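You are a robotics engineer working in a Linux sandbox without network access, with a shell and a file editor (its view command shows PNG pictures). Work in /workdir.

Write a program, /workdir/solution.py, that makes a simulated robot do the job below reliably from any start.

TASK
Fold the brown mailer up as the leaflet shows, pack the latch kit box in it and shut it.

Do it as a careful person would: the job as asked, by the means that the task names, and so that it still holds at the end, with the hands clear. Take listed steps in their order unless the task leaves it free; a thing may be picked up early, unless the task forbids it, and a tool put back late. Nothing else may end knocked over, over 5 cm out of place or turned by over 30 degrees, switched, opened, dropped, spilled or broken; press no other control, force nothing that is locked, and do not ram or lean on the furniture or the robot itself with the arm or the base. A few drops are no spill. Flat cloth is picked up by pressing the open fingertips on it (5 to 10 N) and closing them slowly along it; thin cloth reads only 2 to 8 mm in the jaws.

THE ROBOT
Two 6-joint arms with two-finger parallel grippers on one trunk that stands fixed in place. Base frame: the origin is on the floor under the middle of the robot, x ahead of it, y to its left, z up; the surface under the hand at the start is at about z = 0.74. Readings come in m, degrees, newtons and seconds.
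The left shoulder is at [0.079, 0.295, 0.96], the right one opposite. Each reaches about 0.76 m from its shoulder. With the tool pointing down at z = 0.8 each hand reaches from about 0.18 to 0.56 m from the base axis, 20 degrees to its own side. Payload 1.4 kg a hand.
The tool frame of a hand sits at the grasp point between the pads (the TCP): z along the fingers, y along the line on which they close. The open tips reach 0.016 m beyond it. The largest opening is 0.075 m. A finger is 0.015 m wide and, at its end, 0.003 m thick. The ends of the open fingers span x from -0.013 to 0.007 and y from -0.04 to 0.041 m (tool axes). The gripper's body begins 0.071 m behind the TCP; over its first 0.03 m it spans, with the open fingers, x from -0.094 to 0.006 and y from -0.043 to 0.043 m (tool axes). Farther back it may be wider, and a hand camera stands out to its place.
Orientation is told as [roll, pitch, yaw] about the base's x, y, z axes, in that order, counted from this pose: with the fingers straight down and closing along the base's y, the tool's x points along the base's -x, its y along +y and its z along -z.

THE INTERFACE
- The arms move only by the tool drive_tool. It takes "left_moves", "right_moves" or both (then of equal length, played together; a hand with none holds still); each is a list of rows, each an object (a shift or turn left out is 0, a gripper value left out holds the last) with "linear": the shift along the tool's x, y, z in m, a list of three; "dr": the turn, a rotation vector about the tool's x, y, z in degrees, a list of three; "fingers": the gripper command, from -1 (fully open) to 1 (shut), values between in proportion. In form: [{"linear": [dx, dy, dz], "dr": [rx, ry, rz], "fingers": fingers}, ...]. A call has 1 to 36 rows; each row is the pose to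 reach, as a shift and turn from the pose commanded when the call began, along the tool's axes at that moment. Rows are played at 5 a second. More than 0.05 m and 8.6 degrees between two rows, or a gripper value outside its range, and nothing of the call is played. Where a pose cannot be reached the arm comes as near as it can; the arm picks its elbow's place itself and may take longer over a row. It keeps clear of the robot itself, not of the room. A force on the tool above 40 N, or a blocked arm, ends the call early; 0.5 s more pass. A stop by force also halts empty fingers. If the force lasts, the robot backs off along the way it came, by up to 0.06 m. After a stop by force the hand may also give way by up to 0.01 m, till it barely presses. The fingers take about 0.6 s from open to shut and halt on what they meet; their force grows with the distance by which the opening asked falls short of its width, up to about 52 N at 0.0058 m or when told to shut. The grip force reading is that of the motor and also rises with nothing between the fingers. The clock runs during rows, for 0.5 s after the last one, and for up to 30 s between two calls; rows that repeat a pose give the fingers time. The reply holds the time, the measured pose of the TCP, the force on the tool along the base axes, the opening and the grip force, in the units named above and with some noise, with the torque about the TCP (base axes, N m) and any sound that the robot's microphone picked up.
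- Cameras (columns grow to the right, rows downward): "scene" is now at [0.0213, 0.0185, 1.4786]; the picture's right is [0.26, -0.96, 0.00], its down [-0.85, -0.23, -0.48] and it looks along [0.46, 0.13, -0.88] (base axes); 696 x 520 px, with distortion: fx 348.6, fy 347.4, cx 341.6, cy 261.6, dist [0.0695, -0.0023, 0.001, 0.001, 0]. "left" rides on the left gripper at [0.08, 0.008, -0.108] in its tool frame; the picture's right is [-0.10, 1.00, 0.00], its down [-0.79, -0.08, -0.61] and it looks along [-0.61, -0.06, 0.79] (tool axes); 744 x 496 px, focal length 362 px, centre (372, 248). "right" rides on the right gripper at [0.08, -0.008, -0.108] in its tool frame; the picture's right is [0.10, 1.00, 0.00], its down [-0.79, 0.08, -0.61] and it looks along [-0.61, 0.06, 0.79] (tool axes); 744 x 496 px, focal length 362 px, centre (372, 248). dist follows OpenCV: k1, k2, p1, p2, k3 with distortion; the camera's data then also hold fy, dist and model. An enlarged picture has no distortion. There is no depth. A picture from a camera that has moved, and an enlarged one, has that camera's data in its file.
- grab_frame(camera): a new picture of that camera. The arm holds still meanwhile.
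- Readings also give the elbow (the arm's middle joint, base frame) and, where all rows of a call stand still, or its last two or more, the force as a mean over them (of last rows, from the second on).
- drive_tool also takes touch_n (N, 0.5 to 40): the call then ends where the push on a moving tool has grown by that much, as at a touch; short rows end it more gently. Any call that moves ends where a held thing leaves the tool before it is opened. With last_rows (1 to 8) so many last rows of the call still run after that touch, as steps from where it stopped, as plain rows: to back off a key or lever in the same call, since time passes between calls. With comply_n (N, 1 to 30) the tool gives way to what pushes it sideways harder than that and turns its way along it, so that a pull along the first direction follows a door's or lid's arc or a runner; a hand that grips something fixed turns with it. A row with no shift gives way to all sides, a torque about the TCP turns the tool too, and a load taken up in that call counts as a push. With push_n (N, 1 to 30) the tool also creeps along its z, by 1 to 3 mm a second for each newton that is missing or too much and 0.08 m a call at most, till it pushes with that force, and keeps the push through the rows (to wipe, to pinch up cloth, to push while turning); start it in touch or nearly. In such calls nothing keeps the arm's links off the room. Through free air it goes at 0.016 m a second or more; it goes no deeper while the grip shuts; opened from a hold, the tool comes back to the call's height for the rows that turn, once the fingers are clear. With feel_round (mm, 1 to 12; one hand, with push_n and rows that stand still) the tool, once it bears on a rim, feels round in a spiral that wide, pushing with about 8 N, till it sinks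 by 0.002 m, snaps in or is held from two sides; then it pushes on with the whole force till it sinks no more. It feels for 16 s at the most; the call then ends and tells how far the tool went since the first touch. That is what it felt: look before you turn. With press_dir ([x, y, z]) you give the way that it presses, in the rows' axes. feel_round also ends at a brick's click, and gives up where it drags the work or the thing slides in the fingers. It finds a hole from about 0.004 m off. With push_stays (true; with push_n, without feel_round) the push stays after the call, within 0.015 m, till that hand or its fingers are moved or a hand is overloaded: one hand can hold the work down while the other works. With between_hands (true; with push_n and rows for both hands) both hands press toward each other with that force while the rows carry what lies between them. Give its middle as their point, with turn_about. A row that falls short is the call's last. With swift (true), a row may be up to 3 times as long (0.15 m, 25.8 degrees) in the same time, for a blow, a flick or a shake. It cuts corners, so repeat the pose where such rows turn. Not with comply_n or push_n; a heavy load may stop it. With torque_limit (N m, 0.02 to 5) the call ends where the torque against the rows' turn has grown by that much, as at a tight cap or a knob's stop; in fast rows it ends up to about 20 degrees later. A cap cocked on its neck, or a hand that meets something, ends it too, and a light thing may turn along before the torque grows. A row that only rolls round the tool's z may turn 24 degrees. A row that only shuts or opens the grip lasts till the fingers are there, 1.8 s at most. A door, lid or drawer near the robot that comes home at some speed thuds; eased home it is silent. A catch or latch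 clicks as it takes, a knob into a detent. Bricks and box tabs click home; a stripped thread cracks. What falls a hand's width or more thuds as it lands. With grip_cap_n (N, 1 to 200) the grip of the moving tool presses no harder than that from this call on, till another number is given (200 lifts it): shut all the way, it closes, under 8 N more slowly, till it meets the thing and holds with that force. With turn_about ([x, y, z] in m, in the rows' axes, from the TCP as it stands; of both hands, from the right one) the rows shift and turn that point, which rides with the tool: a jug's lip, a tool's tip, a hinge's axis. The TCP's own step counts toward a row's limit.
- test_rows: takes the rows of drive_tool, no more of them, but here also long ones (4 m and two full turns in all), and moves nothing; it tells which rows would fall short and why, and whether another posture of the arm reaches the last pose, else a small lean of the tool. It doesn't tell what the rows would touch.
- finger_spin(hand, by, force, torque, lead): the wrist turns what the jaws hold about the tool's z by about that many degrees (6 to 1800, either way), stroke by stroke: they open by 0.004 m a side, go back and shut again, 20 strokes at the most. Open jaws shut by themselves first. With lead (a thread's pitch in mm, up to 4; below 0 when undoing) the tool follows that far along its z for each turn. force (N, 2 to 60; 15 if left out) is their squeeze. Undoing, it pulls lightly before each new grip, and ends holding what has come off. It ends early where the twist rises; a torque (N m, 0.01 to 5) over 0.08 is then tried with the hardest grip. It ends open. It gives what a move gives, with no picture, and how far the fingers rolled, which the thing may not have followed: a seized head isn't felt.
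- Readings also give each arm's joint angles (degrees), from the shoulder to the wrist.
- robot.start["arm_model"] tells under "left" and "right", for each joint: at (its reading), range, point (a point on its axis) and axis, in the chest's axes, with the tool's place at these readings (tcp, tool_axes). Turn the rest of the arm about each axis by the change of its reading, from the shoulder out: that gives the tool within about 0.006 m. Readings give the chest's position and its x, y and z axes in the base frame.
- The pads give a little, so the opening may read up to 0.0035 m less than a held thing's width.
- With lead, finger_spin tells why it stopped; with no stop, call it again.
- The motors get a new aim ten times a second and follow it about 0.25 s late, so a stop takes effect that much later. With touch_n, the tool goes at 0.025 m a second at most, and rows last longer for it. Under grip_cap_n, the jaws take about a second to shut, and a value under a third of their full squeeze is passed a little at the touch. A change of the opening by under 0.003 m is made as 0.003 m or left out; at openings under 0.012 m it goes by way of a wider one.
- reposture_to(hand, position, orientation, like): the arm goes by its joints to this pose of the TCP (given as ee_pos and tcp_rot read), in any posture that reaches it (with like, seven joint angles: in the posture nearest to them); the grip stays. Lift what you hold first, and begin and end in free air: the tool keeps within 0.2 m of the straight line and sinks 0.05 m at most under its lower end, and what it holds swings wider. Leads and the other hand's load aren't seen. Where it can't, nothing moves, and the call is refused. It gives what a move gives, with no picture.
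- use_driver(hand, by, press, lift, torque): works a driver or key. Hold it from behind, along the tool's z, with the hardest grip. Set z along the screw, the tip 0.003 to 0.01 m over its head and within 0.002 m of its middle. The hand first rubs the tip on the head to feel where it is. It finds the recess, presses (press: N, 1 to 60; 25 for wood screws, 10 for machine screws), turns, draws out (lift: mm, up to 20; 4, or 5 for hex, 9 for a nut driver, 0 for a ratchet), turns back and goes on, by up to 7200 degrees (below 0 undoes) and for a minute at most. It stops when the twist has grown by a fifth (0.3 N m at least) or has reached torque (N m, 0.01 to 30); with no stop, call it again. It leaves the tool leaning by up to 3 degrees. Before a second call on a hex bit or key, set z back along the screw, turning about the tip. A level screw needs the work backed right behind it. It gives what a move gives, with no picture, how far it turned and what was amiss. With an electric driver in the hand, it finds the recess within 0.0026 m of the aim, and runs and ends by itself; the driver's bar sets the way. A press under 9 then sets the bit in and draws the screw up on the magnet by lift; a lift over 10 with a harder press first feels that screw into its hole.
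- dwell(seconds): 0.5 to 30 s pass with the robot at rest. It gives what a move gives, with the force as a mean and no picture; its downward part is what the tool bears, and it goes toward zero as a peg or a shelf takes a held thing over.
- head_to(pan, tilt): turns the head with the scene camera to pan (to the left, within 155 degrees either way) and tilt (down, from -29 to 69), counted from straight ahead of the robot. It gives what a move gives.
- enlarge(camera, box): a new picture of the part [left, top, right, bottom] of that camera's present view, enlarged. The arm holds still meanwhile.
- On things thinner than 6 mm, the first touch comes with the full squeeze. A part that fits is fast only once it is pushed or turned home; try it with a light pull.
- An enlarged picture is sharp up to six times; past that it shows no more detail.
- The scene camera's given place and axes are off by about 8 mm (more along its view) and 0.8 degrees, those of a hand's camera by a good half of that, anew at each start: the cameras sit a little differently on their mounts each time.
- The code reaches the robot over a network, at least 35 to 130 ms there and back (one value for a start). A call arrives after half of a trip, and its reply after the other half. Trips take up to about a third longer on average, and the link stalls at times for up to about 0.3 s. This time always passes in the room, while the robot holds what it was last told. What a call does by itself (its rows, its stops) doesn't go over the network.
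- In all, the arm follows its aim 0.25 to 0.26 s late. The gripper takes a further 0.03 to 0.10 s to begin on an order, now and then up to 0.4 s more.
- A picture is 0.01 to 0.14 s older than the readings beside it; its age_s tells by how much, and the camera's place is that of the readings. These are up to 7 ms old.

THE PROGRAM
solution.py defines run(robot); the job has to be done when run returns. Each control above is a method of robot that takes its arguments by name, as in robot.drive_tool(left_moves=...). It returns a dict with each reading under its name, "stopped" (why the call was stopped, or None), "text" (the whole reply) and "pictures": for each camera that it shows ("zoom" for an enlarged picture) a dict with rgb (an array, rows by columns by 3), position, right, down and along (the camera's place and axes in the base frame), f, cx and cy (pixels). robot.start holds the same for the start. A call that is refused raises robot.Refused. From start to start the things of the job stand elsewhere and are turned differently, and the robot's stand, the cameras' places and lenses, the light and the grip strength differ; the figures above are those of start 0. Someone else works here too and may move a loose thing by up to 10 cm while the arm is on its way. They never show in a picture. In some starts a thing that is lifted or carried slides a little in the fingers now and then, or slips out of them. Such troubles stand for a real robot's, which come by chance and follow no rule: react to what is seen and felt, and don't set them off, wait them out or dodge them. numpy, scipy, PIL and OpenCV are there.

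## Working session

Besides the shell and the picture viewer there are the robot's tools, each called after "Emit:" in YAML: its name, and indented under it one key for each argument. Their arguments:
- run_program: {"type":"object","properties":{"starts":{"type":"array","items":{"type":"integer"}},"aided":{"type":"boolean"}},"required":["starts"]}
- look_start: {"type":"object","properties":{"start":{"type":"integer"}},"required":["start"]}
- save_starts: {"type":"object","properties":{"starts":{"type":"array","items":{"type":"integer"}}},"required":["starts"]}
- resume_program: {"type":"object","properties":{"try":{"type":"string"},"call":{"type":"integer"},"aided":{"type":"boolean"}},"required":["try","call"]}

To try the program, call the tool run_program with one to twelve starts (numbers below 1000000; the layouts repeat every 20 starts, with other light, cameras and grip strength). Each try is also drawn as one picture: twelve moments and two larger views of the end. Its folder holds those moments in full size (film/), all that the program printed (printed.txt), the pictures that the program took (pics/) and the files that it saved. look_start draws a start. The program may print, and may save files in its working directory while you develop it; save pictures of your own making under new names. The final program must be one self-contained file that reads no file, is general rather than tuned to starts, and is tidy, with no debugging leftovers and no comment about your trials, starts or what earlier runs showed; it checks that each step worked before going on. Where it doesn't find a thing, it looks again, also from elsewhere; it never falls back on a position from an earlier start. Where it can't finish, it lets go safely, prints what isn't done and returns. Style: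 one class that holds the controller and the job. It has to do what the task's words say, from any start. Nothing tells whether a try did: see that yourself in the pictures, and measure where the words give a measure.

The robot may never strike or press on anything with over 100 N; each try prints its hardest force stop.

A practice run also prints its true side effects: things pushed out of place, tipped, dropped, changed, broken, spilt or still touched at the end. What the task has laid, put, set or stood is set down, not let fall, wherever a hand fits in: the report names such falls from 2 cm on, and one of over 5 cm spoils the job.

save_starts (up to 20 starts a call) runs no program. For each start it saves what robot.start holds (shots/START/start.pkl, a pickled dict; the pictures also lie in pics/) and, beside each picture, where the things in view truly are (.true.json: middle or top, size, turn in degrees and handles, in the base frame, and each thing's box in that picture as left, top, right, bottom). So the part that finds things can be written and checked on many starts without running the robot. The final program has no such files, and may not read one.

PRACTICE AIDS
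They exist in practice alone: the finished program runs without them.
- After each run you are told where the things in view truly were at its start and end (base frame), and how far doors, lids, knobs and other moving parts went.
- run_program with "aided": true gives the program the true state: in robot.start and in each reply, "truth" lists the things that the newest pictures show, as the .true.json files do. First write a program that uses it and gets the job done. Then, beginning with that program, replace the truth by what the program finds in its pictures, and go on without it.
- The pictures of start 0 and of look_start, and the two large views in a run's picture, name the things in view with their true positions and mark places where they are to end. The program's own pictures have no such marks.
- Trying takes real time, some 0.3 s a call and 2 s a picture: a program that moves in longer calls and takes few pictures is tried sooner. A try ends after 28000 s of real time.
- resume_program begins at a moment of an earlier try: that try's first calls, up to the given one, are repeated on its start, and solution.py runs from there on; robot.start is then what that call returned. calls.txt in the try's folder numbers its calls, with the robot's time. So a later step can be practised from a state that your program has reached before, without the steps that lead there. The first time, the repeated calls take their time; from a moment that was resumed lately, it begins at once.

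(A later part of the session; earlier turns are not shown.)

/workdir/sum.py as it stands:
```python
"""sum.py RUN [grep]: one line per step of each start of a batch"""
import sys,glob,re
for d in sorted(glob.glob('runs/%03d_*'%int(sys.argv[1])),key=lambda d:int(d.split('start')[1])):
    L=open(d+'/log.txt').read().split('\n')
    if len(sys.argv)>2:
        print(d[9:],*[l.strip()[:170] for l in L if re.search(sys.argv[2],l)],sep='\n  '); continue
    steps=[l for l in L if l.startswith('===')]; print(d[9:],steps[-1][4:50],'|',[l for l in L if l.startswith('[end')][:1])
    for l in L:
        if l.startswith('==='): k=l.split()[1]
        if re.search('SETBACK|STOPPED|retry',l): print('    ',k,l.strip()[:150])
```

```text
truly, at the end (base frame, m): brown mailer middle [0.405, -0.001, 0.741], turned -93.0 degrees; brown mailer inside top [0.409, -0.001, 0.743], turned -93.0 degrees; brown mailer right wall top middle [0.399, -0.091, 0.805], turned to 86.7 degrees (shut 90.0, open 0.0); brown mailer right front ear middle [0.366, -0.089, 0.772], turned to 89.5 degrees (shut 90.0, open 0.0); brown mailer left wall top middle [0.41, 0.089, 0.805], turned to 79.5 degrees (shut 90.0, open 0.0); brown mailer left front ear middle [0.377, 0.091, 0.772], turned to 89.5 degrees (shut 90.0, open 0.0); brown mailer right outer wall middle [0.399, -0.094, 0.773], turned to 89.6 degrees (shut 90.0, open 0.0); brown mailer right inner wall middle [0.399, -0.087, 0.774], turned to 92.6 degrees (shut 90.0, open 0.0); brown mailer left outer wall middle [0.41, 0.092, 0.773], turned to 89.7 degrees (shut 90.0, open 0.0); brown mailer right lid wing middle [0.4, -0.083, 0.779], turned to 89.1 degrees (shut 90.0, open 0.0); brown mailer left inner wall middle [0.41, 0.085, 0.775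], turned to 99.7 degrees (shut 90.0, open 0.0); brown mailer left lid wing middle [0.41, 0.081, 0.779], turned to 89.1 degrees (shut 90.0, open 0.0); brown mailer right back ear middle [0.431, -0.093, 0.771], turned to 89.5 degrees (shut 90.0, open 0.0)
truly, parts that move: brown mailer front wall turns from 90 (shut) to 0 (open) degrees: 0 at the start, 0 to 143 on the way, 89.2 at the end; brown mailer left outer wall turns from 90 (shut) to 0 (open) degrees: -0 at the start, -0.4 to 90.6 on the way, 89.7 at the end; brown mailer left front ear turns from 90 (shut) to 0 (open) degrees: -0 at the start, -18.4 to 145.3 on the way, 89.5 at the end; brown mailer back wall turns from 90 (shut) to 0 (open) degrees: -0 at the start, -0.1 to 108.3 on the way, 91.2 at the end; brown mailer left wall top turns from 90 (shut) to 0 (open) degrees: 0 at the start, 0 to 93.8 on the way, 79.5 at the end; brown mailer left back ear turns from 90 (shut) to 0 (open) degrees: 0 at the start, -5.9 to 138.2 on the way, 89.5 at the end; brown mailer right front ear turns from 90 (shut) to 0 (open) degrees: -0 at the start, -18.4 to 140.6 on the way, 89.5 at the end; brown mailer right outer wall turns from 90 (shut) to 0 (open) degrees: -0 at the start, -0.1 to 90.4 on the way, 89.6 at the end
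DONE

start 11: the program ran to its end; ended at 896 s after 460 calls; force stops 0; side effects: none; picture: runs/085_start11/film.png
truly, at the start (base frame, m): brown mailer middle [0.313, 0.13, 0.741], turned -78.0 degrees; latch kit box middle [0.434, -0.168, 0.754], turned 79.0 degrees; brown mailer inside top [0.317, 0.131, 0.743], turned -78.0 degrees; brown mailer right front ear middle [0.25, -0.002, 0.741], turned to -0.0 degrees (shut 90.0, open 0.0); brown mailer right wall top middle [0.346, -0.027, 0.741], turned to 0.0 degrees (shut 90.0, open 0.0); brown mailer left back ear middle [0.376, 0.262, 0.741], turned to 0.0 degrees (shut 90.0, open 0.0); brown mailer left outer wall middle [0.287, 0.252, 0.741], turned to -0.0 degrees (shut 90.0, open 0.0); brown mailer right inner wall middle [0.353, -0.06, 0.741], turned to 0.0 degrees (shut 90.0, open 0.0); brown mailer right outer wall middle [0.339, 0.008, 0.741], turned to -0.0 degrees (shut 90.0, open 0.0); brown mailer back wall middle [0.402, 0.149, 0.741], turned to -0.0 degrees (shut 90.0, open 0.0); brown mailer left wall top middle [0.28, 0.286, 0.741], turned to 0.0 degrees (shut 90.0, open 0.0); brown mailer left inner wall middle [0.273, 0.32, 0.741], turned to 0.0 degrees (shut 90.0, open 0.0); brown mailer left front ear middle [0.202, 0.225, 0.741], turned to -0.0 degrees (shut 90.0, open 0.0); brown mailer left lid wing middle [0.467, 0.27, 0.741], turned to 0.0 degrees (shut 90.0, open 0.0); brown mailer front wall middle [0.225, 0.111, 0.741], turned to 0.0 degrees (shut 90.0, open 0.0); brown mailer lid middle [0.488, 0.167, 0.741], turned to -0.0 degrees (shut 90.0, open 0.0)
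truly, at the end (base frame, m): brown mailer middle [0.406, 0.0, 0.741], turned -94.0 degrees; brown mailer inside top [0.41, 0.0, 0.743], turned -94.0 degrees; brown mailer right wall top middle [0.4, -0.09, 0.805], turned to 79.8 degrees (shut 90.0, open 0.0); brown mailer right front ear middle [0.367, -0.088, 0.772], turned to 89.5 degrees (shut 90.0, open 0.0); brown mailer left wall top middle [0.412, 0.09, 0.805], turned to 90.0 degrees (shut 90.0, open 0.0); brown mailer left front ear middle [0.379, 0.092, 0.772], turned to 89.5 degrees (shut 90.0, open 0.0); brown mailer right outer wall middle [0.4, -0.093, 0.773], turned to 89.6 degrees (shut 90.0, open 0.0); ice chest middle [0.467, -0.78, 0.828], turned -90.0 degrees; brown mailer right inner wall middle [0.4, -0.086, 0.775], turned to 99.5 degrees (shut 90.0, open 0.0); brown mailer left outer wall middle [0.412, 0.093, 0.773], turned to 89.6 degrees (shut 90.0, open 0.0); brown mailer right lid wing middle [0.401, -0.081, 0.779], turned to 92.6 degrees (shut 90.0, open 0.0); brown mailer left inner wall middle [0.411, 0.086, 0.774], turned to 89.4 degrees (shut 90.0, open 0.0); brown mailer left lid wing middle [0.412, 0.082, 0.779], turned to 89.0 degrees (shut 90.0, open 0.0); brown mailer right back ear middle [0.432, -0.092, 0.771], turned to 89.5 degrees (shut 90.0, open 0.0)
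truly, parts that move: brown mailer right front ear turns from 90 (shut) to 0 (open) degrees: -0 at the start, -19.5 to 143.2 on the way, 89.5 at the end; brown mailer right wall top turns from 90 (shut) to 0 (open) degrees: 0 at the start, -1 to 98.4 on the way, 79.8 at the end; brown mailer left back ear turns from 90 (shut) to 0 (open) degrees: 0 at the start, -6.1 to 138.8 on the way, 89.5 at the end; brown mailer left outer wall turns from 90 (shut) to 0 (open) degrees: -0 at the start, -0.4 to 90.5 on the way, 89.6 at the end; brown mailer right inner wall turns from 90 (shut) to 0 (open) degrees: 0 at the start, 0 to 106.8 on the way, 99.5 at the end; brown mailer right outer wall turns from 90 (shut) to 0 (open) degrees: -0 at the start, -0.1 to 90.4 on the way, 89.6 at the end; brown mailer back wall turns from 90 (shut) to 0 (open) degrees: -0 at the start, -0 to 109.4 on the way, 91.2 at the end; brown mailer left wall top turns from 90 (shut) to 0 (open) degrees: 0 at the start, 0 to 95 on the way, 90 at the end
DONE
```

```bash
cd /workdir; mkdir -p old/v85; cp src/* old/v85/; python3 sum.py 85 | cut -c1-260; for s in 9 2; do echo; echo START $s; sed -n '/^=== 14/,$p' runs/085_start$s/log.txt | cut -c1-220; done
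```

```text
start0 15 call 475 t 917 real 2050: the lid is not sh | ['[end] eLF=90 eRB=90 eRF=90 iL=100 iR=99 oL=90 oR=90 tL=79 tR=80 wL=89 wR=89 | 0 0 y-0.1 |']
     3 STOPPED call 125 stopped in row 1 (right hand): the force on the tool passed its limit at 40 N (the reading ['stops so far: 1, the hardest at 40 N']
     3 SETBACK stopped in row 1 (right hand): the force on the tool passed its limit at 40 N (the readings are from after the stop); the commanded pose is no
     3 --- retry call 137
     9 STOPPED call 330 stopped in row 2 (left hand): the held thing left the tool; the commanded pose is now the  ['stops so far: 1, the hardest at 40 N']
     9 STOPPED call 332 stopped in row 7 (left hand): the held thing left the tool; the commanded pose is now the  ['stops so far: 1, the hardest at 40 N']
     9 --- retry call 345
     15 STOPPED call 485 stopped in row 2 (right hand): the held thing left the tool; the commanded pose is now the ['stops so far: 1, the hardest at 40 N']
start1 15 call 451 t 865 real 1872: the lid is not sh | ['[end] eLB=90 eLF=90 eRB=90 eRF=90 iL=90 iR=89 oL=90 oR=90 tL=90 tR=90 wL=89 wR=89 | -0 0 y-0.1 |']
     3 STOPPED call 143 stopped in row 7 (right hand): the force on the tool passed its limit at 40 N (the reading ['stops so far: 1, the hardest at 40 N']
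     3 SETBACK stopped in row 7 (right hand): the force on the tool passed its limit at 40 N (the readings are from after the stop); the commanded pose is no
     3 --- retry call 155
     9 STOPPED call 324 stopped in row 2 (left hand): the held thing left the tool; the commanded pose is now the  ['stops so far: 1, the hardest at 40 N']
     10 STOPPED call 361 stopped in row 7 (right hand): the held thing left the tool; the commanded pose is now the ['stops so far: 1, the hardest at 40 N']
     15 STOPPED call 461 stopped in row 2 (right hand): the held thing left the tool; the commanded pose is now the ['stops so far: 1, the hardest at 40 N']
start2 15 call 456 t 909 real 2051: the lid is not sh | ['[end] eLB=90 eLF=90 eRB=90 eRF=90 iL=90 iR=99 oL=90 oR=90 tL=90 tR=81 wL=89 wR=89 | -1 0 y-0.0 |']
     10 --- retry call 358
     15 STOPPED call 466 stopped in row 4 (right hand): the held thing left the tool; the commanded pose is now the []
     15 STOPPED call 468 stopped in row 2 (right hand): the held thing left the tool; the commanded pose is now the []
     15 SETBACK the mailer is not as expected ['locate']
start3 15 call 448 t 864 real 1972: the lid is not sh | ['[end] eLF=90 eRB=90 eRF=90 iL=89 iR=90 oL=90 oR=90 tL=90 tR=90 wL=89 wR=91 | 0 -0 y0.0 |']
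     10 STOPPED call 358 stopped in row 7 (right hand): the held thing left the tool; the commanded pose is now the []
     15 STOPPED call 457 stopped in row 4 (right hand): the held thing left the tool; the commanded pose is now the []
     15 STOPPED call 459 stopped in row 2 (right hand): the held thing left the tool; the commanded pose is now the []
start4 15 call 443 t 868 real 1915: the lid is not sh | ['[end] eLF=90 eRB=90 eRF=90 iL=90 iR=98 oL=90 oR=90 tL=89 tR=81 wL=89 wR=89 | -0 0 y-0.0 |']
     9 STOPPED call 297 stopped in row 7 (left hand): the held thing left the tool; the commanded pose is now the  []
     9 --- retry call 310
     15 STOPPED call 452 stopped in row 4 (right hand): the held thing left the tool; the commanded pose is now the []
     15 STOPPED call 454 stopped in row 2 (right hand): the held thing left the tool; the commanded pose is now the []
start5 15 call 450 t 867 real 1963: the lid is not sh | ['[end] eLF=90 eRB=90 eRF=90 iL=90 iR=90 oL=90 oR=90 tL=90 tR=89 wL=89 wR=90 | -1 -0 y-0.0 |']
     3 STOPPED call 143 stopped in row 8 (right hand): the force on the tool passed its limit at 40 N (the reading ['stops so far: 1, the hardest at 40 N']
     3 SETBACK stopped in row 8 (right hand): the force on the tool passed its limit at 40 N (the readings are from after the stop); the commanded pose is no
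     3 --- retry call 155
     10 STOPPED call 360 stopped in row 7 (right hand): the held thing left the tool; the commanded pose is now the ['stops so far: 1, the hardest at 40 N']
     15 STOPPED call 459 stopped in row 4 (right hand): the held thing left the tool; the commanded pose is now the ['stops so far: 1, the hardest at 40 N']
     15 STOPPED call 461 stopped in row 2 (right hand): the held thing left the tool; the commanded pose is now the ['stops so far: 1, the hardest at 40 N']
start6 15 call 436 t 843 real 1830: the lid is not sh | ['[end] eLB=90 eLF=90 eRB=90 eRF=90 iL=90 iR=88 oL=90 oR=90 tL=89 tR=91 wL=89 wR=89 | 1 -0 y-0.0 |']
     9 STOPPED call 310 stopped in row 2 (left hand): the held thing left the tool; the commanded pose is now the  []
start7 15 call 447 t 919 real 2089: the lid is not sh | ['[end] eLF=90 eRB=90 eRF=90 iL=100 iR=90 oL=90 oR=90 tL=79 tR=90 wL=89 wR=89 | 0 0 y-0.1 |']
     9 --- retry call 317
     15 STOPPED call 456 stopped in row 3 (right hand): the held thing left the tool; the commanded pose is now the []
     15 STOPPED call 458 stopped in row 2 (right hand): the held thing left the tool; the commanded pose is now the []
start8 15 call 431 t 834 real 1836: the lid is not sh | ['[end] eLF=90 eRB=90 eRF=90 iL=95 iR=98 oL=90 oR=90 tL=84 tR=81 wL=89 wR=92 | -1 -0 y0.0 |']
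     9 STOPPED call 304 stopped in row 2 (left hand): the held thing left the tool; the commanded pose is now the  []
     9 STOPPED call 305 stopped in row 2 (left hand): the held thing left the tool; the commanded pose is now the  []
     15 STOPPED call 442 stopped in row 2 (right hand): the held thing left the tool; the commanded pose is now the []
start9 15 call 430 t 887 real 1897: the lid is not sh | ['[end] F=90 eRB=90 eRF=90 iR=94 lid=36 oR=90 tR=86 tuck=76 wR=90 | -0 0 y179.8 |']
     15 STOPPED call 443 stopped in row 8 (right hand): the held thing left the tool; the commanded pose is now the []
     15 SETBACK the mailer is not as expected ['locate']
start10 15 call 435 t 827 real 1834: the lid is not sh | ['[end] eLF=90 eRB=90 eRF=90 iL=100 iR=93 oL=90 oR=90 tL=80 tR=87 wL=89 wR=89 | 0 -0 y0.0 |']
     9 STOPPED call 305 stopped in row 7 (left hand): the held thing left the tool; the commanded pose is now the  []
     10 STOPPED call 344 stopped in row 7 (right hand): the held thing left the tool; the commanded pose is now the []
     10 STOPPED call 345 stopped in row 1 (right hand): the held thing left the tool; the commanded pose is now the []
     15 STOPPED call 445 stopped in row 4 (right hand): the held thing left the tool; the commanded pose is now the []
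start11 15 call 441 t 845 real 1844: the lid is not sh | ['[end] eLF=90 eRB=90 eRF=90 iL=89 iR=100 oL=90 oR=90 tL=90 tR=80 wL=89 wR=93 | -1 1 y0.0 |']
     15 STOPPED call 450 stopped in row 4 (right hand): the held thing left the tool; the commanded pose is now the []
     15 STOPPED call 452 stopped in row 2 (right hand): the held thing left the tool; the commanded pose is now the []

START 9
=== 14 call 415 t 847 real 1818: the tuck flap is not folded
  measure 0.98 at [413.6   2.5 -90.3] err [-0.1  0.7 -0.3] tR=92/86 eRB=84/90 eRF=83/90 eLB=83/90
[steady] wL=82 | -0 1 y-0.6 |
[over] lid=0.9 tuck=84 | 1 1 y0.2 | r:55 24 180 F(1 0 5) o2
  measure 0.96 at [414.6   3.8 -90.5] err [-0.1  0.3  0. ] tR=92/86 eRF=83/90 eRB=84/90
=== 15 call 430 t 887 real 1897: the lid is not shut
[50 [-3 -2  4]] lid=4.2 tuck=49 | 0 0 y-0.1 |
[72 [-3 -1  3]] B=91 lid=9.7 tuck=64 | 0 0 y-0.2 | r:18 26 183 F(1 -0 1) o71
[98 [0 1 1]] lid=13 tuck=85 | 0 0 y-0.2 | r:15 16 161 F(-0 1 3) o71
[112 [0 1 0]] tuck=97 | 0 0 y-0.2 | r:15 15 152 F(1 1 3) o61
[126 [ 1 -1 -2]] tuck=112 | -0 -1 y-0.2 | r:14 18 146 F(0 -0 3) o48
[144 [ 1 -7 -6]] lid=18 tuck=119 | -0 -2 y-0.9 | r:14 9 131 F(1 2 3) o52
[160 [ 1 -7 -5]] lid=29 tuck=134 wL=85 | -1 -7 y-2.5 | r:14 -3 114 F(-0 2 4) o45
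[175 [ 1 -7 -6]] lid=43 wL=88 | -1 -8 y-2.5 | r:14 -14 97 F(0 1 5) o48
[183 [ 1 -7 -5]] lid=55 tuck=137 | -1 -9 y-2.9 | r:14 -20 86 F(-1 2 5) o44
[opened] lid=60 tuck=111 | 0 -8 y-2.6 | r:14 -30 79 F(1 1 4) o68
   STOPPED call 443 stopped in row 8 (right hand): the held thing left the tool; the commanded pose is now the []
[pressed] tuck=127 | -11 -9 y-3.7 | r:2 -34 87 F(1 -1 15) o45
  measure 0.10 at [398.7  18.6 -75.9] err [ 5.2 97.8  0.9] eRF=83/90 tR=92/86 tuck=20/76 eRB=84/90 lid=84/36
SETBACK the mailer is not as expected ['locate']
[at setback] lid=36 tuck=76 | 83 -20 y13.7 |
  measure 0.25 at [390.3  15.3 -77. ] err [-3.2 94.5 -0.2] wR=20/90 eRF=84/90 tR=92/86 oR=96/90 tuck=8/76 eRB=84/90 F=24/90 lid=54/36
  measure 0.73 at [393.6 -78.7 103.4] err [  0.1   0.5 180.2] eRF=85/90 tR=92/86 tuck=90/76 eRB=85/90 lid=88/36
[end] F=90 eRB=90 eRF=90 iR=94 lid=36 oR=90 tR=86 tuck=76 wR=90 | -0 0 y179.8 |

START 2
=== 14 call 441 t 869 real 1974: the tuck flap is not folded
  measure 0.90 at [415.1   3.7 -89.9] err [-0.3 -0.9  0.2] tR=91/80 eRB=84/90 eRF=83/90 eLB=83/90
[steady] wL=83 | -1 0 y-0.3 |
[over] lid=1.6 tuck=84 | -0 2 y0.4 | r:54 24 179 F(1 -2 4) o2
  measure 0.93 at [416.8   5.7 -89.9] err [-0.1 -0.4 -0.1] tR=92/80 eRF=83/90 eRB=84/90 tL=96/90
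=== 15 call 456 t 909 real 2051: the lid is not shut
[50 [-2 -2  3]] lid=4.0 tuck=49 | -0 0 y-0.0 |
[72 [-1  0  3]] lid=10 tuck=64 | -0 0 y-0.2 | r:16 25 183 F(-1 3 2) o71
[98 [0 0 1]] lid=14 tuck=83 | -0 0 y-0.2 | r:15 16 162 F(1 -1 4) o71
[112 [0 1 1]] tuck=98 | -0 0 y-0.2 | r:15 15 151 F(1 -0 4) o61
[126 [ 0 -1 -2]] tuck=112 | -0 0 y-0.2 | r:15 17 146 F(-0 0 5) o48
[144 [ 1 -8 -4]] lid=17 tuck=121 | -1 -1 y-0.5 | r:14 10 129 F(1 4 5) o54
[160 [ 1 -8 -6]] lid=29 tuck=125 wL=85 | -1 -3 y-0.9 | r:14 -2 115 F(1 1 6) o53
   STOPPED call 466 stopped in row 4 (right hand): the held thing left the tool; the commanded pose is now the []
[175 [ 3 -7 -6]] lid=44 tuck=128 wL=88 | -3 -4 y-1.5 | r:12 -14 97 F(-1 2 4) o51
   STOPPED call 468 stopped in row 2 (right hand): the held thing left the tool; the commanded pose is now the []
[183 [ 0 -2 -1]] lid=63 | -0 -5 y-1.9 | r:15 -25 83 F(-2 2 3) o45
[opened] lid=73 tuck=102 | 1 -6 y-1.2 | r:17 -37 71 F(0 0 3) o70
[pressed] lid=90 tuck=90 | 2 -16 y-4.7 | r:21 -57 63 F(1 1 10) o45
  measure 0.65 at [429.6   0.7 -93.3] err [30.6 -2.1  0.2] tR=93/81 tL=95/90 eLF=97/90 eRF=85/90 eRB=84/90 eLB=83/90
SETBACK the mailer is not as expected ['locate']
[at setback]  | 3 -18 y-3.6 |
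  measure 0.92 at [398.7   2.  -93.5] err [-0.2 -0.9  0. ] tL=96/90 tR=92/81 eLF=99/90 eRF=84/90 eRB=83/90 eLB=82/90
[end] eLB=90 eLF=90 eRB=90 eRF=90 iL=90 iR=99 oL=90 oR=90 tL=90 tR=81 wL=89 wR=89 | -1 0 y-0.0 |
```

View /workdir/runs/085_start9/film.png

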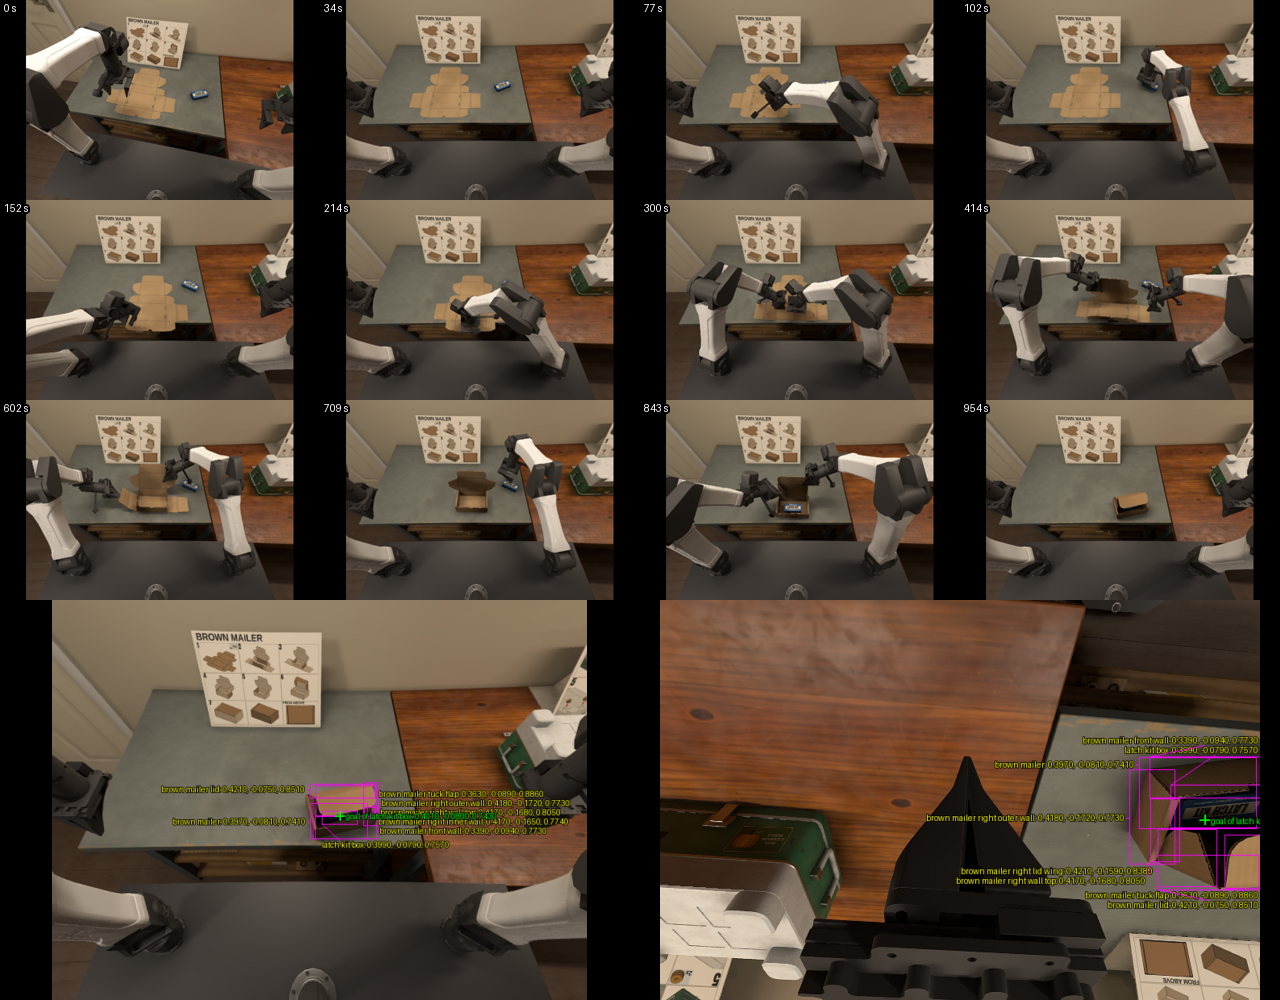

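```bash
cd /workdir; for s in 0 1 3 4 5 6 7 8 10 11; do echo START $s; sed -n '/^=== 12/,$p' runs/085_start$s/log.txt | grep -E '^\[(over|steady)|^\[(144|160|175|183|opened|pressed)|measure' | awk '/^\[144 / && /tuck/{f=1} f||/^\[steady|^\[over/' | cut -c1-130 | tail -11; done
```

```text
START 0
[steady] wL=8.7 | -0 1 y-0.2 | l:148 63 168 F(1 -1 -0) o70 r:57 61 159 F(-2 4 6) o2
[over]  | 1 1 y-0.5 |
[steady] lid=-2.2 wL=82 | -0 1 y-0.7 |
[over] lid=2.1 tuck=81 | 1 1 y0.4 | r:52 22 182 F(2 -1 5) o2
[144 [ 0 -4 -5]] lid=22 tuck=115 | 0 0 y-0.1 | r:15 7 130 F(1 1 5) o53
[160 [ 0 -4 -7]] lid=35 tuck=117 wL=87 | 0 0 y-0.1 | r:15 -6 115 F(1 -0 5) o53
[175 [-1  2  1]] lid=59 | 0 -0 y-0.0 | r:16 -23 90 F(-1 -0 4) o51
[183 [ 1 -5 -1]] lid=66 tuck=123 wL=88 | -1 2 y0.1 | r:14 -22 83 F(-2 2 2) o44
[opened] lid=75 tuck=101 | 0 1 y-0.0 | r:17 -36 72 F(-0 1 3) o70
[pressed] lid=91 tuck=88 | 1 -8 y-2.7 | r:20 -60 60 F(1 -1 11) o45
  measure 0.94 at [406.4  -0.  -91.8] err [-0.   0.3  0.1] tR=94/80 eRF=84/90 tL=95/79 eLF=82/90 iR=93/99 iL=91/100 wL=84/89 eRB=8
START 1
[steady] wL=8.8 | -1 0 y-0.3 | l:146 63 170 F(-2 -1 0) o70 r:58 62 160 F(-1 0 7) o2
[over]  | -0 -0 y0.0 |
[steady] wL=85 | 0 1 y-0.1 |
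[over] lid=1.6 tuck=82 | 1 0 y0.2 | r:54 24 180 F(-1 -1 4) o2
[144 [ 0 -6 -6]] lid=20 tuck=116 | -1 0 y-0.4 | r:15 9 131 F(-0 2 4) o54
[160 [ 0 -6 -7]] lid=34 tuck=118 | -1 0 y-0.4 | r:15 -4 115 F(1 1 5) o54
[175 [ 0 -1  0]] lid=57 wL=88 wR=88 | -1 -1 y-0.6 | r:15 -20 91 F(-2 1 5) o51
[183 [ 2 -2 -1]] lid=65 tuck=125 | -1 -2 y-1.1 | r:13 -26 82 F(-1 3 4) o44
[opened] lid=77 tuck=100 | 1 -3 y-1.1 | r:18 -40 69 F(-0 1 3) o70
[pressed] lid=91 tuck=88 | 2 -12 y-4.0 | r:21 -57 61 F(2 -1 11) o44
  measure 0.92 at [399.    0.4 -92.5] err [-0.  -0.5  0.1] tL=96/90 eLF=82/90 eRF=83/90 iR=97/89 eRB=83/90 eLB=82/90
START 3
[steady] wL=10 | -1 -0 y0.2 | l:149 62 167 F(-1 -1 -1) o69 r:56 62 164 F(-0 1 8) o2
[over]  | -1 0 y-0.0 |
[steady] wL=83 | 0 1 y-0.1 |
[over] lid=1.1 tuck=84 | 0 2 y0.1 | r:54 25 180 F(1 -0 5) o2
[144 [ 1 -9 -6]] lid=17 tuck=119 | 0 -0 y-0.1 | r:14 11 131 F(1 3 4) o53
[160 [ 1 -9 -8]] lid=30 tuck=121 wL=86 | 0 -0 y-0.1 | r:14 -2 117 F(0 1 5) o53
[175 [ 2 -2  0]] lid=56 wL=88 | -1 -0 y-0.3 | r:13 -19 91 F(-1 3 4) o52
[183 [-1  2  3]] lid=70 | 2 -4 y-0.9 | r:16 -30 79 F(-3 2 3) o45
[opened] lid=84 tuck=95 | 3 -4 y-0.6 | r:22 -46 64 F(1 0 3) o70
[pressed] lid=90 tuck=90 | 3 -16 y-4.3 | r:20 -57 63 F(2 1 11) o44
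  measure 0.95 at [399.9   2.9 -94.3] err [ 0.1  0.3 -0. ] tR=95/90 tL=97/90 eLF=82/90 eRF=84/90 iR=94/90 wL=84/89 eRB=84/90
START 4
[steady] wL=8.9 | 0 0 y0.0 | l:147 62 171 F(-1 -1 0) o70 r:57 63 159 F(-2 3 7) o2
[over]  | 1 -0 y0.2 |
[steady] wL=85 | 0 0 y-0.1 |
[over] lid=2.1 tuck=82 | 2 1 y0.2 | r:54 24 179 F(1 0 5) o2
[144 [ 0 -7 -6]] lid=18 tuck=117 | 0 -1 y-0.5 | r:15 10 131 F(1 1 4) o53
[160 [ 0 -7 -8]] lid=32 tuck=120 | 0 -1 y-0.5 | r:15 -3 116 F(1 1 7) o53
[175 [ 1 -1 -2]] lid=55 tuck=117 wL=88 wR=88 | -1 -0 y-0.3 | r:14 -20 93 F(-1 1 2) o50
[183 [-1  1  2]] lid=68 tuck=119 | 1 -2 y-0.9 | r:16 -28 80 F(-2 3 4) o45
[opened] lid=80 tL=89 tuck=98 | 2 -2 y-0.7 | r:19 -42 67 F(-1 -0 4) o70
[pressed] lid=91 tuck=88 | 4 -14 y-5.6 | r:22 -59 61 F(2 -1 11) o44
  measure 0.95 at [398.7  -3.9 -94.7] err [-0.2 -0.2  0. ] tR=90/81 eRF=84/90 tL=95/89 eLF=83/90 iR=88/98 eRB=83/90
START 5
[steady] wL=9.1 | -1 0 y-0.2 | l:148 62 164 F(-1 -1 1) o70 r:56 62 160 F(-1 1 8) o2
[over]  | 0 0 y-0.2 |
[steady] wL=81 | 1 1 y-0.5 |
[over] lid=1.1 tuck=84 | 2 1 y0.3 | r:54 25 181 F(1 -1 5) o2
[144 [ 1 -5 -5]] lid=20 tuck=118 | -1 -1 y-0.4 | r:14 8 130 F(1 0 5) o52
[160 [ 1 -6 -7]] lid=32 tuck=120 wL=86 | -1 -2 y-0.7 | r:14 -5 115 F(0 1 5) o53
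[175 [ 1 -1 -2]] lid=55 wL=88 | -1 -1 y-0.9 | r:14 -20 93 F(-2 1 4) o50
[183 [1 1 0]] lid=68 | 0 -2 y-1.2 | r:14 -28 81 F(-3 2 3) o45
[opened] lid=84 tuck=95 | 1 -3 y-1.2 | r:21 -46 64 F(0 -0 3) o70
[pressed] lid=91 tuck=88 | 3 -16 y-4.8 | r:22 -59 62 F(2 -1 12) o46
  measure 0.93 at [399.1  -3.  -93.7] err [ 0.  -0.5  0. ] eRF=84/90 eLF=81/90 iR=98/90 eRB=83/90 iL=96/90 wL=82/89
START 6
[steady] wL=8.6 | 0 0 y-0.0 | l:146 62 169 F(-1 -2 -1) o70 r:59 64 160 F(-1 2 8) o2
[over]  | 0 0 y-0.4 |
[steady] wL=86 | -0 1 y-0.6 |
[over] lid=3.8 tuck=80 | 1 3 y0.6 | r:55 26 180 F(-1 -0 4) o2
[144 [-1 -6 -2]] lid=22 tuck=118 | 1 0 y0.1 | r:16 8 127 F(1 2 5) o53
[160 [-1 -6 -5]] lid=35 | 1 0 y0.1 | r:16 -4 114 F(1 -0 5) o53
[175 [-1 -3 -1]] lid=55 tuck=120 wL=88 wR=88 | 1 -0 y-0.3 | r:16 -18 92 F(1 -0 6) o52
[183 [ 0 -7 -2]] lid=63 tuck=127 | 0 -1 y-0.5 | r:15 -20 83 F(-1 2 3) o46
[opened] lid=71 tuck=103 | 1 -1 y-0.1 | r:16 -32 73 F(0 1 4) o70
[pressed] lid=89 tuck=90 | 3 -13 y-3.1 | r:19 -54 63 F(1 1 11) o45
  measure 0.94 at [398.8   2.  -92.1] err [0.3 1.  0. ] tL=94/89 eLF=84/90 eRF=82/90 iL=98/90 iR=98/88 eRB=83/90 eLB=82/90
START 7
[steady] wL=9.0 | 0 0 y-0.0 | l:147 62 172 F(-0 -1 -0) o70 r:58 62 162 F(1 -0 8) o2
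[over]  | 1 -0 y-0.0 |
[steady] wL=82 | 1 0 y-0.3 |
[over] lid=1.8 tuck=83 | 1 1 y0.4 | r:55 24 180 F(1 -2 7) o2
[144 [ 0 -6 -8]] lid=18 tuck=115 | -0 -1 y-0.3 | r:15 9 133 F(1 2 6) o53
[160 [ 0 -7 -8]] lid=31 tuck=119 wL=86 | -0 -1 y-0.3 | r:15 -4 116 F(1 1 5) o54
[175 [ 2 -1 -1]] lid=56 tuck=117 wL=88 | -2 -0 y-0.6 | r:13 -20 92 F(-1 2 5) o50
[183 [ 2 -1  1]] lid=66 tuck=121 | -2 -2 y-1.2 | r:13 -27 81 F(-2 3 3) o45
[opened] lid=75 tuck=101 | -1 -3 y-0.9 | r:15 -39 70 F(0 0 3) o71
[pressed] lid=91 tuck=88 wR=89 | 0 -13 y-4.4 | r:20 -56 60 F(2 -2 11) o45
  measure 0.94 at [399.1   1.  -93.3] err [-0.2  0.2  0.1] tL=91/79 eRF=82/90 eLF=83/90 iL=94/100 wL=85/89 eRB=83/90
START 8
[steady] wL=9.0 | -1 0 y-0.3 | l:149 63 170 F(-1 -2 -1) o70 r:57 61 161 F(-1 3 8) o2
[over]  | -0 0 y-0.4 |
[steady] wL=83 | -0 1 y-0.4 | r:57 62 160 F(0 -0 7) o2
[over] lid=1.5 tuck=82 | 1 1 y0.4 | r:53 23 182 F(1 -1 5) o2
[144 [ 1 -6 -5]] lid=19 tuck=117 | -0 -1 y-0.2 | r:14 8 131 F(0 2 4) o54
[160 [ 1 -6 -9]] lid=31 wL=86 | -0 -1 y-0.2 | r:14 -4 117 F(0 2 5) o54
[175 [ 0  1 -2]] lid=55 wL=88 | -0 -2 y-0.5 | r:15 -22 93 F(-1 1 5) o50
[183 [ 1 -1 -1]] lid=66 tuck=123 | -1 -1 y-0.7 | r:14 -27 82 F(-2 3 3) o44
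[opened] lid=85 tuck=94 | 1 -3 y-0.6 | r:20 -46 63 F(-0 -1 2) o70
[pressed] lid=91 tuck=88 | 2 -15 y-4.6 | r:20 -61 61 F(1 1 11) o46
  measure 0.93 at [400.6  -0.4 -94. ] err [ 0.  -0.6 -0. ] tR=92/81 eRF=85/90 tL=92/84 eLF=82/90 wL=84/89 eRB=85/90
START 10
[steady] wL=9.1 | -0 0 y-0.0 | l:145 62 169 F(-2 -1 -0) o70 r:57 62 162 F(-1 1 9) o2
[over]  | 0 1 y-0.3 |
[steady] wL=82 | 0 1 y-0.3 |
[over] lid=2.7 tuck=81 | 0 3 y0.1 | r:56 25 180 F(0 -0 4) o2
[144 [ 0 -4 -5]] lid=22 tuck=114 | 0 0 y-0.1 | r:15 6 131 F(-0 2 5) o53
[160 [ 0 -5 -7]] lid=34 tuck=117 wL=87 wR=87 | 0 0 y-0.1 | r:15 -5 115 F(0 1 6) o53
[175 [-1  1  2]] lid=59 wL=88 | 0 0 y-0.2 | r:16 -22 90 F(-0 2 4) o50
[183 [-1 -2  1]] lid=66 tuck=123 wR=88 | 1 -2 y-0.8 | r:16 -26 81 F(-2 2 3) o46
[opened] lid=74 tuck=102 | 2 -1 y-0.5 | r:17 -36 71 F(1 0 3) o70
[pressed] lid=91 tuck=88 | 3 -13 y-4.0 | r:20 -58 60 F(1 -0 10) o45
  measure 0.93 at [403.2  -0.2 -93.3] err [ 0.1  0.4 -0. ] tR=93/87 eRF=84/90 tL=98/80 eLF=82/90 iR=98/93 iL=93/100 wL=84/89 eRB=8
START 11
[steady] wL=9.0 | -1 1 y-0.4 | l:148 62 170 F(-1 -1 -0) o70 r:57 62 162 F(-0 3 7) o2
[over]  | -0 1 y-0.6 |
[steady] wL=82 | -1 1 y-0.3 |
[over] tuck=83 | -0 1 y-0.0 | r:55 24 182 F(1 -0 5) o2
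[144 [ 1 -5 -6]] lid=18 tuck=116 | -2 -1 y-0.5 | r:14 8 131 F(1 2 6) o55
[160 [ 1 -6 -9]] lid=30 tuck=121 wL=85 | -2 -2 y-0.8 | r:14 -4 117 F(1 2 5) o52
[175 [ 2 -1 -4]] lid=53 wL=88 | -4 -1 y-1.0 | r:13 -20 95 F(-2 2 3) o50
[183 [1 0 1]] lid=68 | -3 -2 y-1.3 | r:14 -27 81 F(-2 2 3) o45
[opened] lid=85 tuck=94 | -1 -2 y-0.8 | r:21 -47 63 F(1 -1 3) o70
[pressed] lid=91 tuck=88 | 1 -12 y-3.9 | r:22 -56 61 F(1 -1 11) o45
  measure 0.93 at [401.3  -0.8 -93.8] err [-0.6 -0.8 -0. ] tR=92/80 eRF=84/90 eLF=80/90 iR=93/100 wL=81/89 eRB=85/90
```

```bash
cd /workdir; for s in 0 1 5; do echo START $s; sed -n '/^=== 3/,/^=== 4/p' runs/085_start$s/log.txt | cut -c1-170 | grep -vE '^\[(45|60|75|90|110|130|140) '; done; sed -n 120,127p runs/085_start0/calls.txt | cut -c1-200
```

```text
START 0
=== 3 call 119 t 168 real 319: the front wall is not up
  measure 0.96 at [358.9  30.6 -90.9] err [ 0.8  0.2 -0. ] 
   STOPPED call 125 stopped in row 1 (right hand): the force on the tool passed its limit at 40 N (the reading ['stops so far: 1, the hardest at 40 N']
SETBACK stopped in row 1 (right hand): the force on the tool passed its limit at 40 N (the readings are from after the stop); the commanded pose is now the measured one [
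[at setback]  | 0 -4 y-0.2 | r:59 -92 2 F(-1 1 1) o67
  measure 0.98 at [361.8  30.6 -90.1] err [ 0.7 -0.   0.3] eLF=14/0 eRF=-5/0 eLB=5/0
--- retry call 137
  measure 0.97 at [362.3  30.9 -90.1] err [1.2 0.1 0.2] eLF=11/0 eLB=5/0
[bite]  | 0 -3 y-0.3 | r:57 -93 -1 F(-2 -0 21) o68
[prised] F=9.0 | -0 -1 y-0.2 | r:56 -86 14 F(1 -1 19) o58
  measure 0.95 at [364.1  31.1 -89.9] err [1.9 0.5 0.4] eLF=7/0
[bite]  | 0 -3 y-0.5 | r:57 -92 -1 F(-1 1 21) o71
[prised] F=39 | -1 1 y-0.3 | r:56 -84 15 F(-1 2 19) o59
  measure 0.94 at [367.4  31.9 -89.9] err [1.8 0.3 0.3] 
[bite] F=14 | 1 -4 y-0.4 | r:57 -92 -1 F(-1 1 20) o68
[prised] F=50 | 0 -2 y-0.4 | r:56 -84 15 F(1 -2 19) o60
  measure 0.94 at [366.9  31.9 -90. ] err [2.  0.3 0.3] 
[bite] F=20 | 1 -4 y-0.5 | r:56 -90 -1 F(-1 0 20) o68
[prised] F=54 | 0 -2 y-0.4 | r:54 -83 14 F(1 -2 19) o59
  measure 0.94 at [366.6  32.  -90.2] err [1.8 0.5 0.2] 
[30 [ 3 -2 -4]] F=34 | 1 -2 y-0.1 | l:43 30 0 F(0 0 18) o36 r:62 -88 26 F(1 -3 -1) o40
[147 [ 0 -1  4]] F=140 eLF=-10 eRF=-10 | 1 -0 y0.8 |
[over] eLF=-14 eRF=-14 | 1 -0 y0.8 | r:65 0 37 F(0 -4 8) o40
  measure 0.96 at [366.8  30.6 -89.4] err [0.2 0.  0. ] 
=== 4 call 192 t 319 real 624: the back wall is not up
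START 1
=== 3 call 119 t 169 real 319: the front wall is not up
  measure 0.99 at [362.1  29.2 -90.4] err [ 0.7  0.  -0. ] 
[bite]  | 0 -2 y-0.2 | r:56 -90 -1 F(-1 0 22) o67
[prised] F=7.7 | -0 -0 y-0.1 | r:55 -84 15 F(2 -3 18) o58
  measure 0.97 at [362.7  29.1 -90.3] err [ 0.2 -0.1  0.1] 
[bite]  | 0 -2 y-0.2 | r:57 -90 -1 F(0 -1 22) o67
[prised] F=41 | -1 -0 y-0.1 | r:55 -84 16 F(1 -2 19) o58
  measure 0.96 at [363.   29.6 -90.3] err [0.4 0.1 0. ] 
[bite] F=14 | 0 -3 y-0.2 | r:58 -90 -0 F(0 -0 22) o65
   STOPPED call 143 stopped in row 7 (right hand): the force on the tool passed its limit at 40 N (the reading ['stops so far: 1, the hardest at 40 N']
SETBACK stopped in row 7 (right hand): the force on the tool passed its limit at 40 N (the readings are from after the stop); the commanded pose is now the measured one [
[at setback] F=17 | 1 -2 y0.2 | r:59 -87 17 F(-0 1 0) o58
  measure 0.98 at [361.5  28.  -90. ] err [ 0.3 -0.1  0.1] 
--- retry call 155
  measure 0.99 at [362.   28.2 -90. ] err [ 0.6 -0.1  0.1] 
[bite]  | 0 -4 y-0.3 | r:55 -90 -1 F(-1 0 21) o64
[prised] F=51 | -0 -3 y-0.3 | r:54 -84 15 F(1 -2 20) o59
  measure 0.96 at [360.3  28.7 -90.2] err [1.  0.3 0.1] 
[30 [ 1 -2 -3]] F=33 | 0 -1 y-0.2 | l:44 31 1 F(2 -2 21) o36 r:64 -89 26 F(2 -5 -0) o40
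[147 [-1  1  3]] F=141 eLF=-12 eRF=-12 | 1 1 y0.7 | r:66 2 37 F(2 -5 8) o40
[over] eLF=-16 eRF=-16 | 2 1 y0.8 |
  measure 0.93 at [361.4  27.4 -89.4] err [ 0.2  0.2 -0. ] 
=== 4 call 186 t 309 real 587: the back wall is not up
START 5
=== 3 call 127 t 188 real 360: the front wall is not up
  measure 0.98 at [359.2  29.6 -90.7] err [0.5 0.2 0. ] 
[bite]  | -0 -1 y-0.0 | r:57 -90 0 F(-0 -2 23) o66
[prised] F=9.8 | -0 1 y-0.1 | r:54 -84 15 F(0 -0 20) o58
  measure 0.96 at [362.6  29.9 -90.4] err [1.5 0.2 0.2] 
[bite]  | 0 -2 y-0.2 | r:58 -89 -0 F(1 -1 22) o68
   STOPPED call 143 stopped in row 8 (right hand): the force on the tool passed its limit at 40 N (the reading ['stops so far: 1, the hardest at 40 N']
SETBACK stopped in row 8 (right hand): the force on the tool passed its limit at 40 N (the readings are from after the stop); the commanded pose is now the measured one [
[at setback] F=17 | 0 1 y-0.1 | r:61 -87 22 F(-1 0 0) o58
  measure 0.99 at [363.6  29.6 -90.4] err [ 0.3 -0.2  0. ] 
--- retry call 155
  measure 0.99 at [364.   29.7 -90.5] err [ 0.8 -0.   0. ] 
[bite]  | -0 -2 y-0.1 | r:56 -88 -0 F(-1 -2 22) o63
[prised] F=53 | -0 -2 y-0.1 | r:54 -82 16 F(2 -2 20) o60
  measure 0.95 at [363.6  29.9 -90.4] err [1.3 0.1 0.1] 
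[30 [ 2 -1 -5]] F=35 | 1 -1 y-0.0 | l:44 31 1 F(3 -1 20) o36 r:63 -89 27 F(0 -4 -0) o40
[147 [-1  2  3]] F=142 eLF=-14 eRF=-14 | 1 1 y0.8 | r:66 3 38 F(0 -4 9) o40
[over] eLF=-20 eRF=-20 | 2 1 y0.9 |
  measure 0.95 at [364.2  28.5 -89.6] err [-0.1  0.4 -0. ] 
=== 4 call 186 t 310 real 608: the back wall is not up
120 168.9 s drive_tool
121 172.8 s drive_tool
122 172.9 s enlarge
123 174.4 s drive_tool
124 177.3 s drive_tool
125 178.5 s drive_tool
126 178.6 s enlarge
127 179.4 s drive_tool
```

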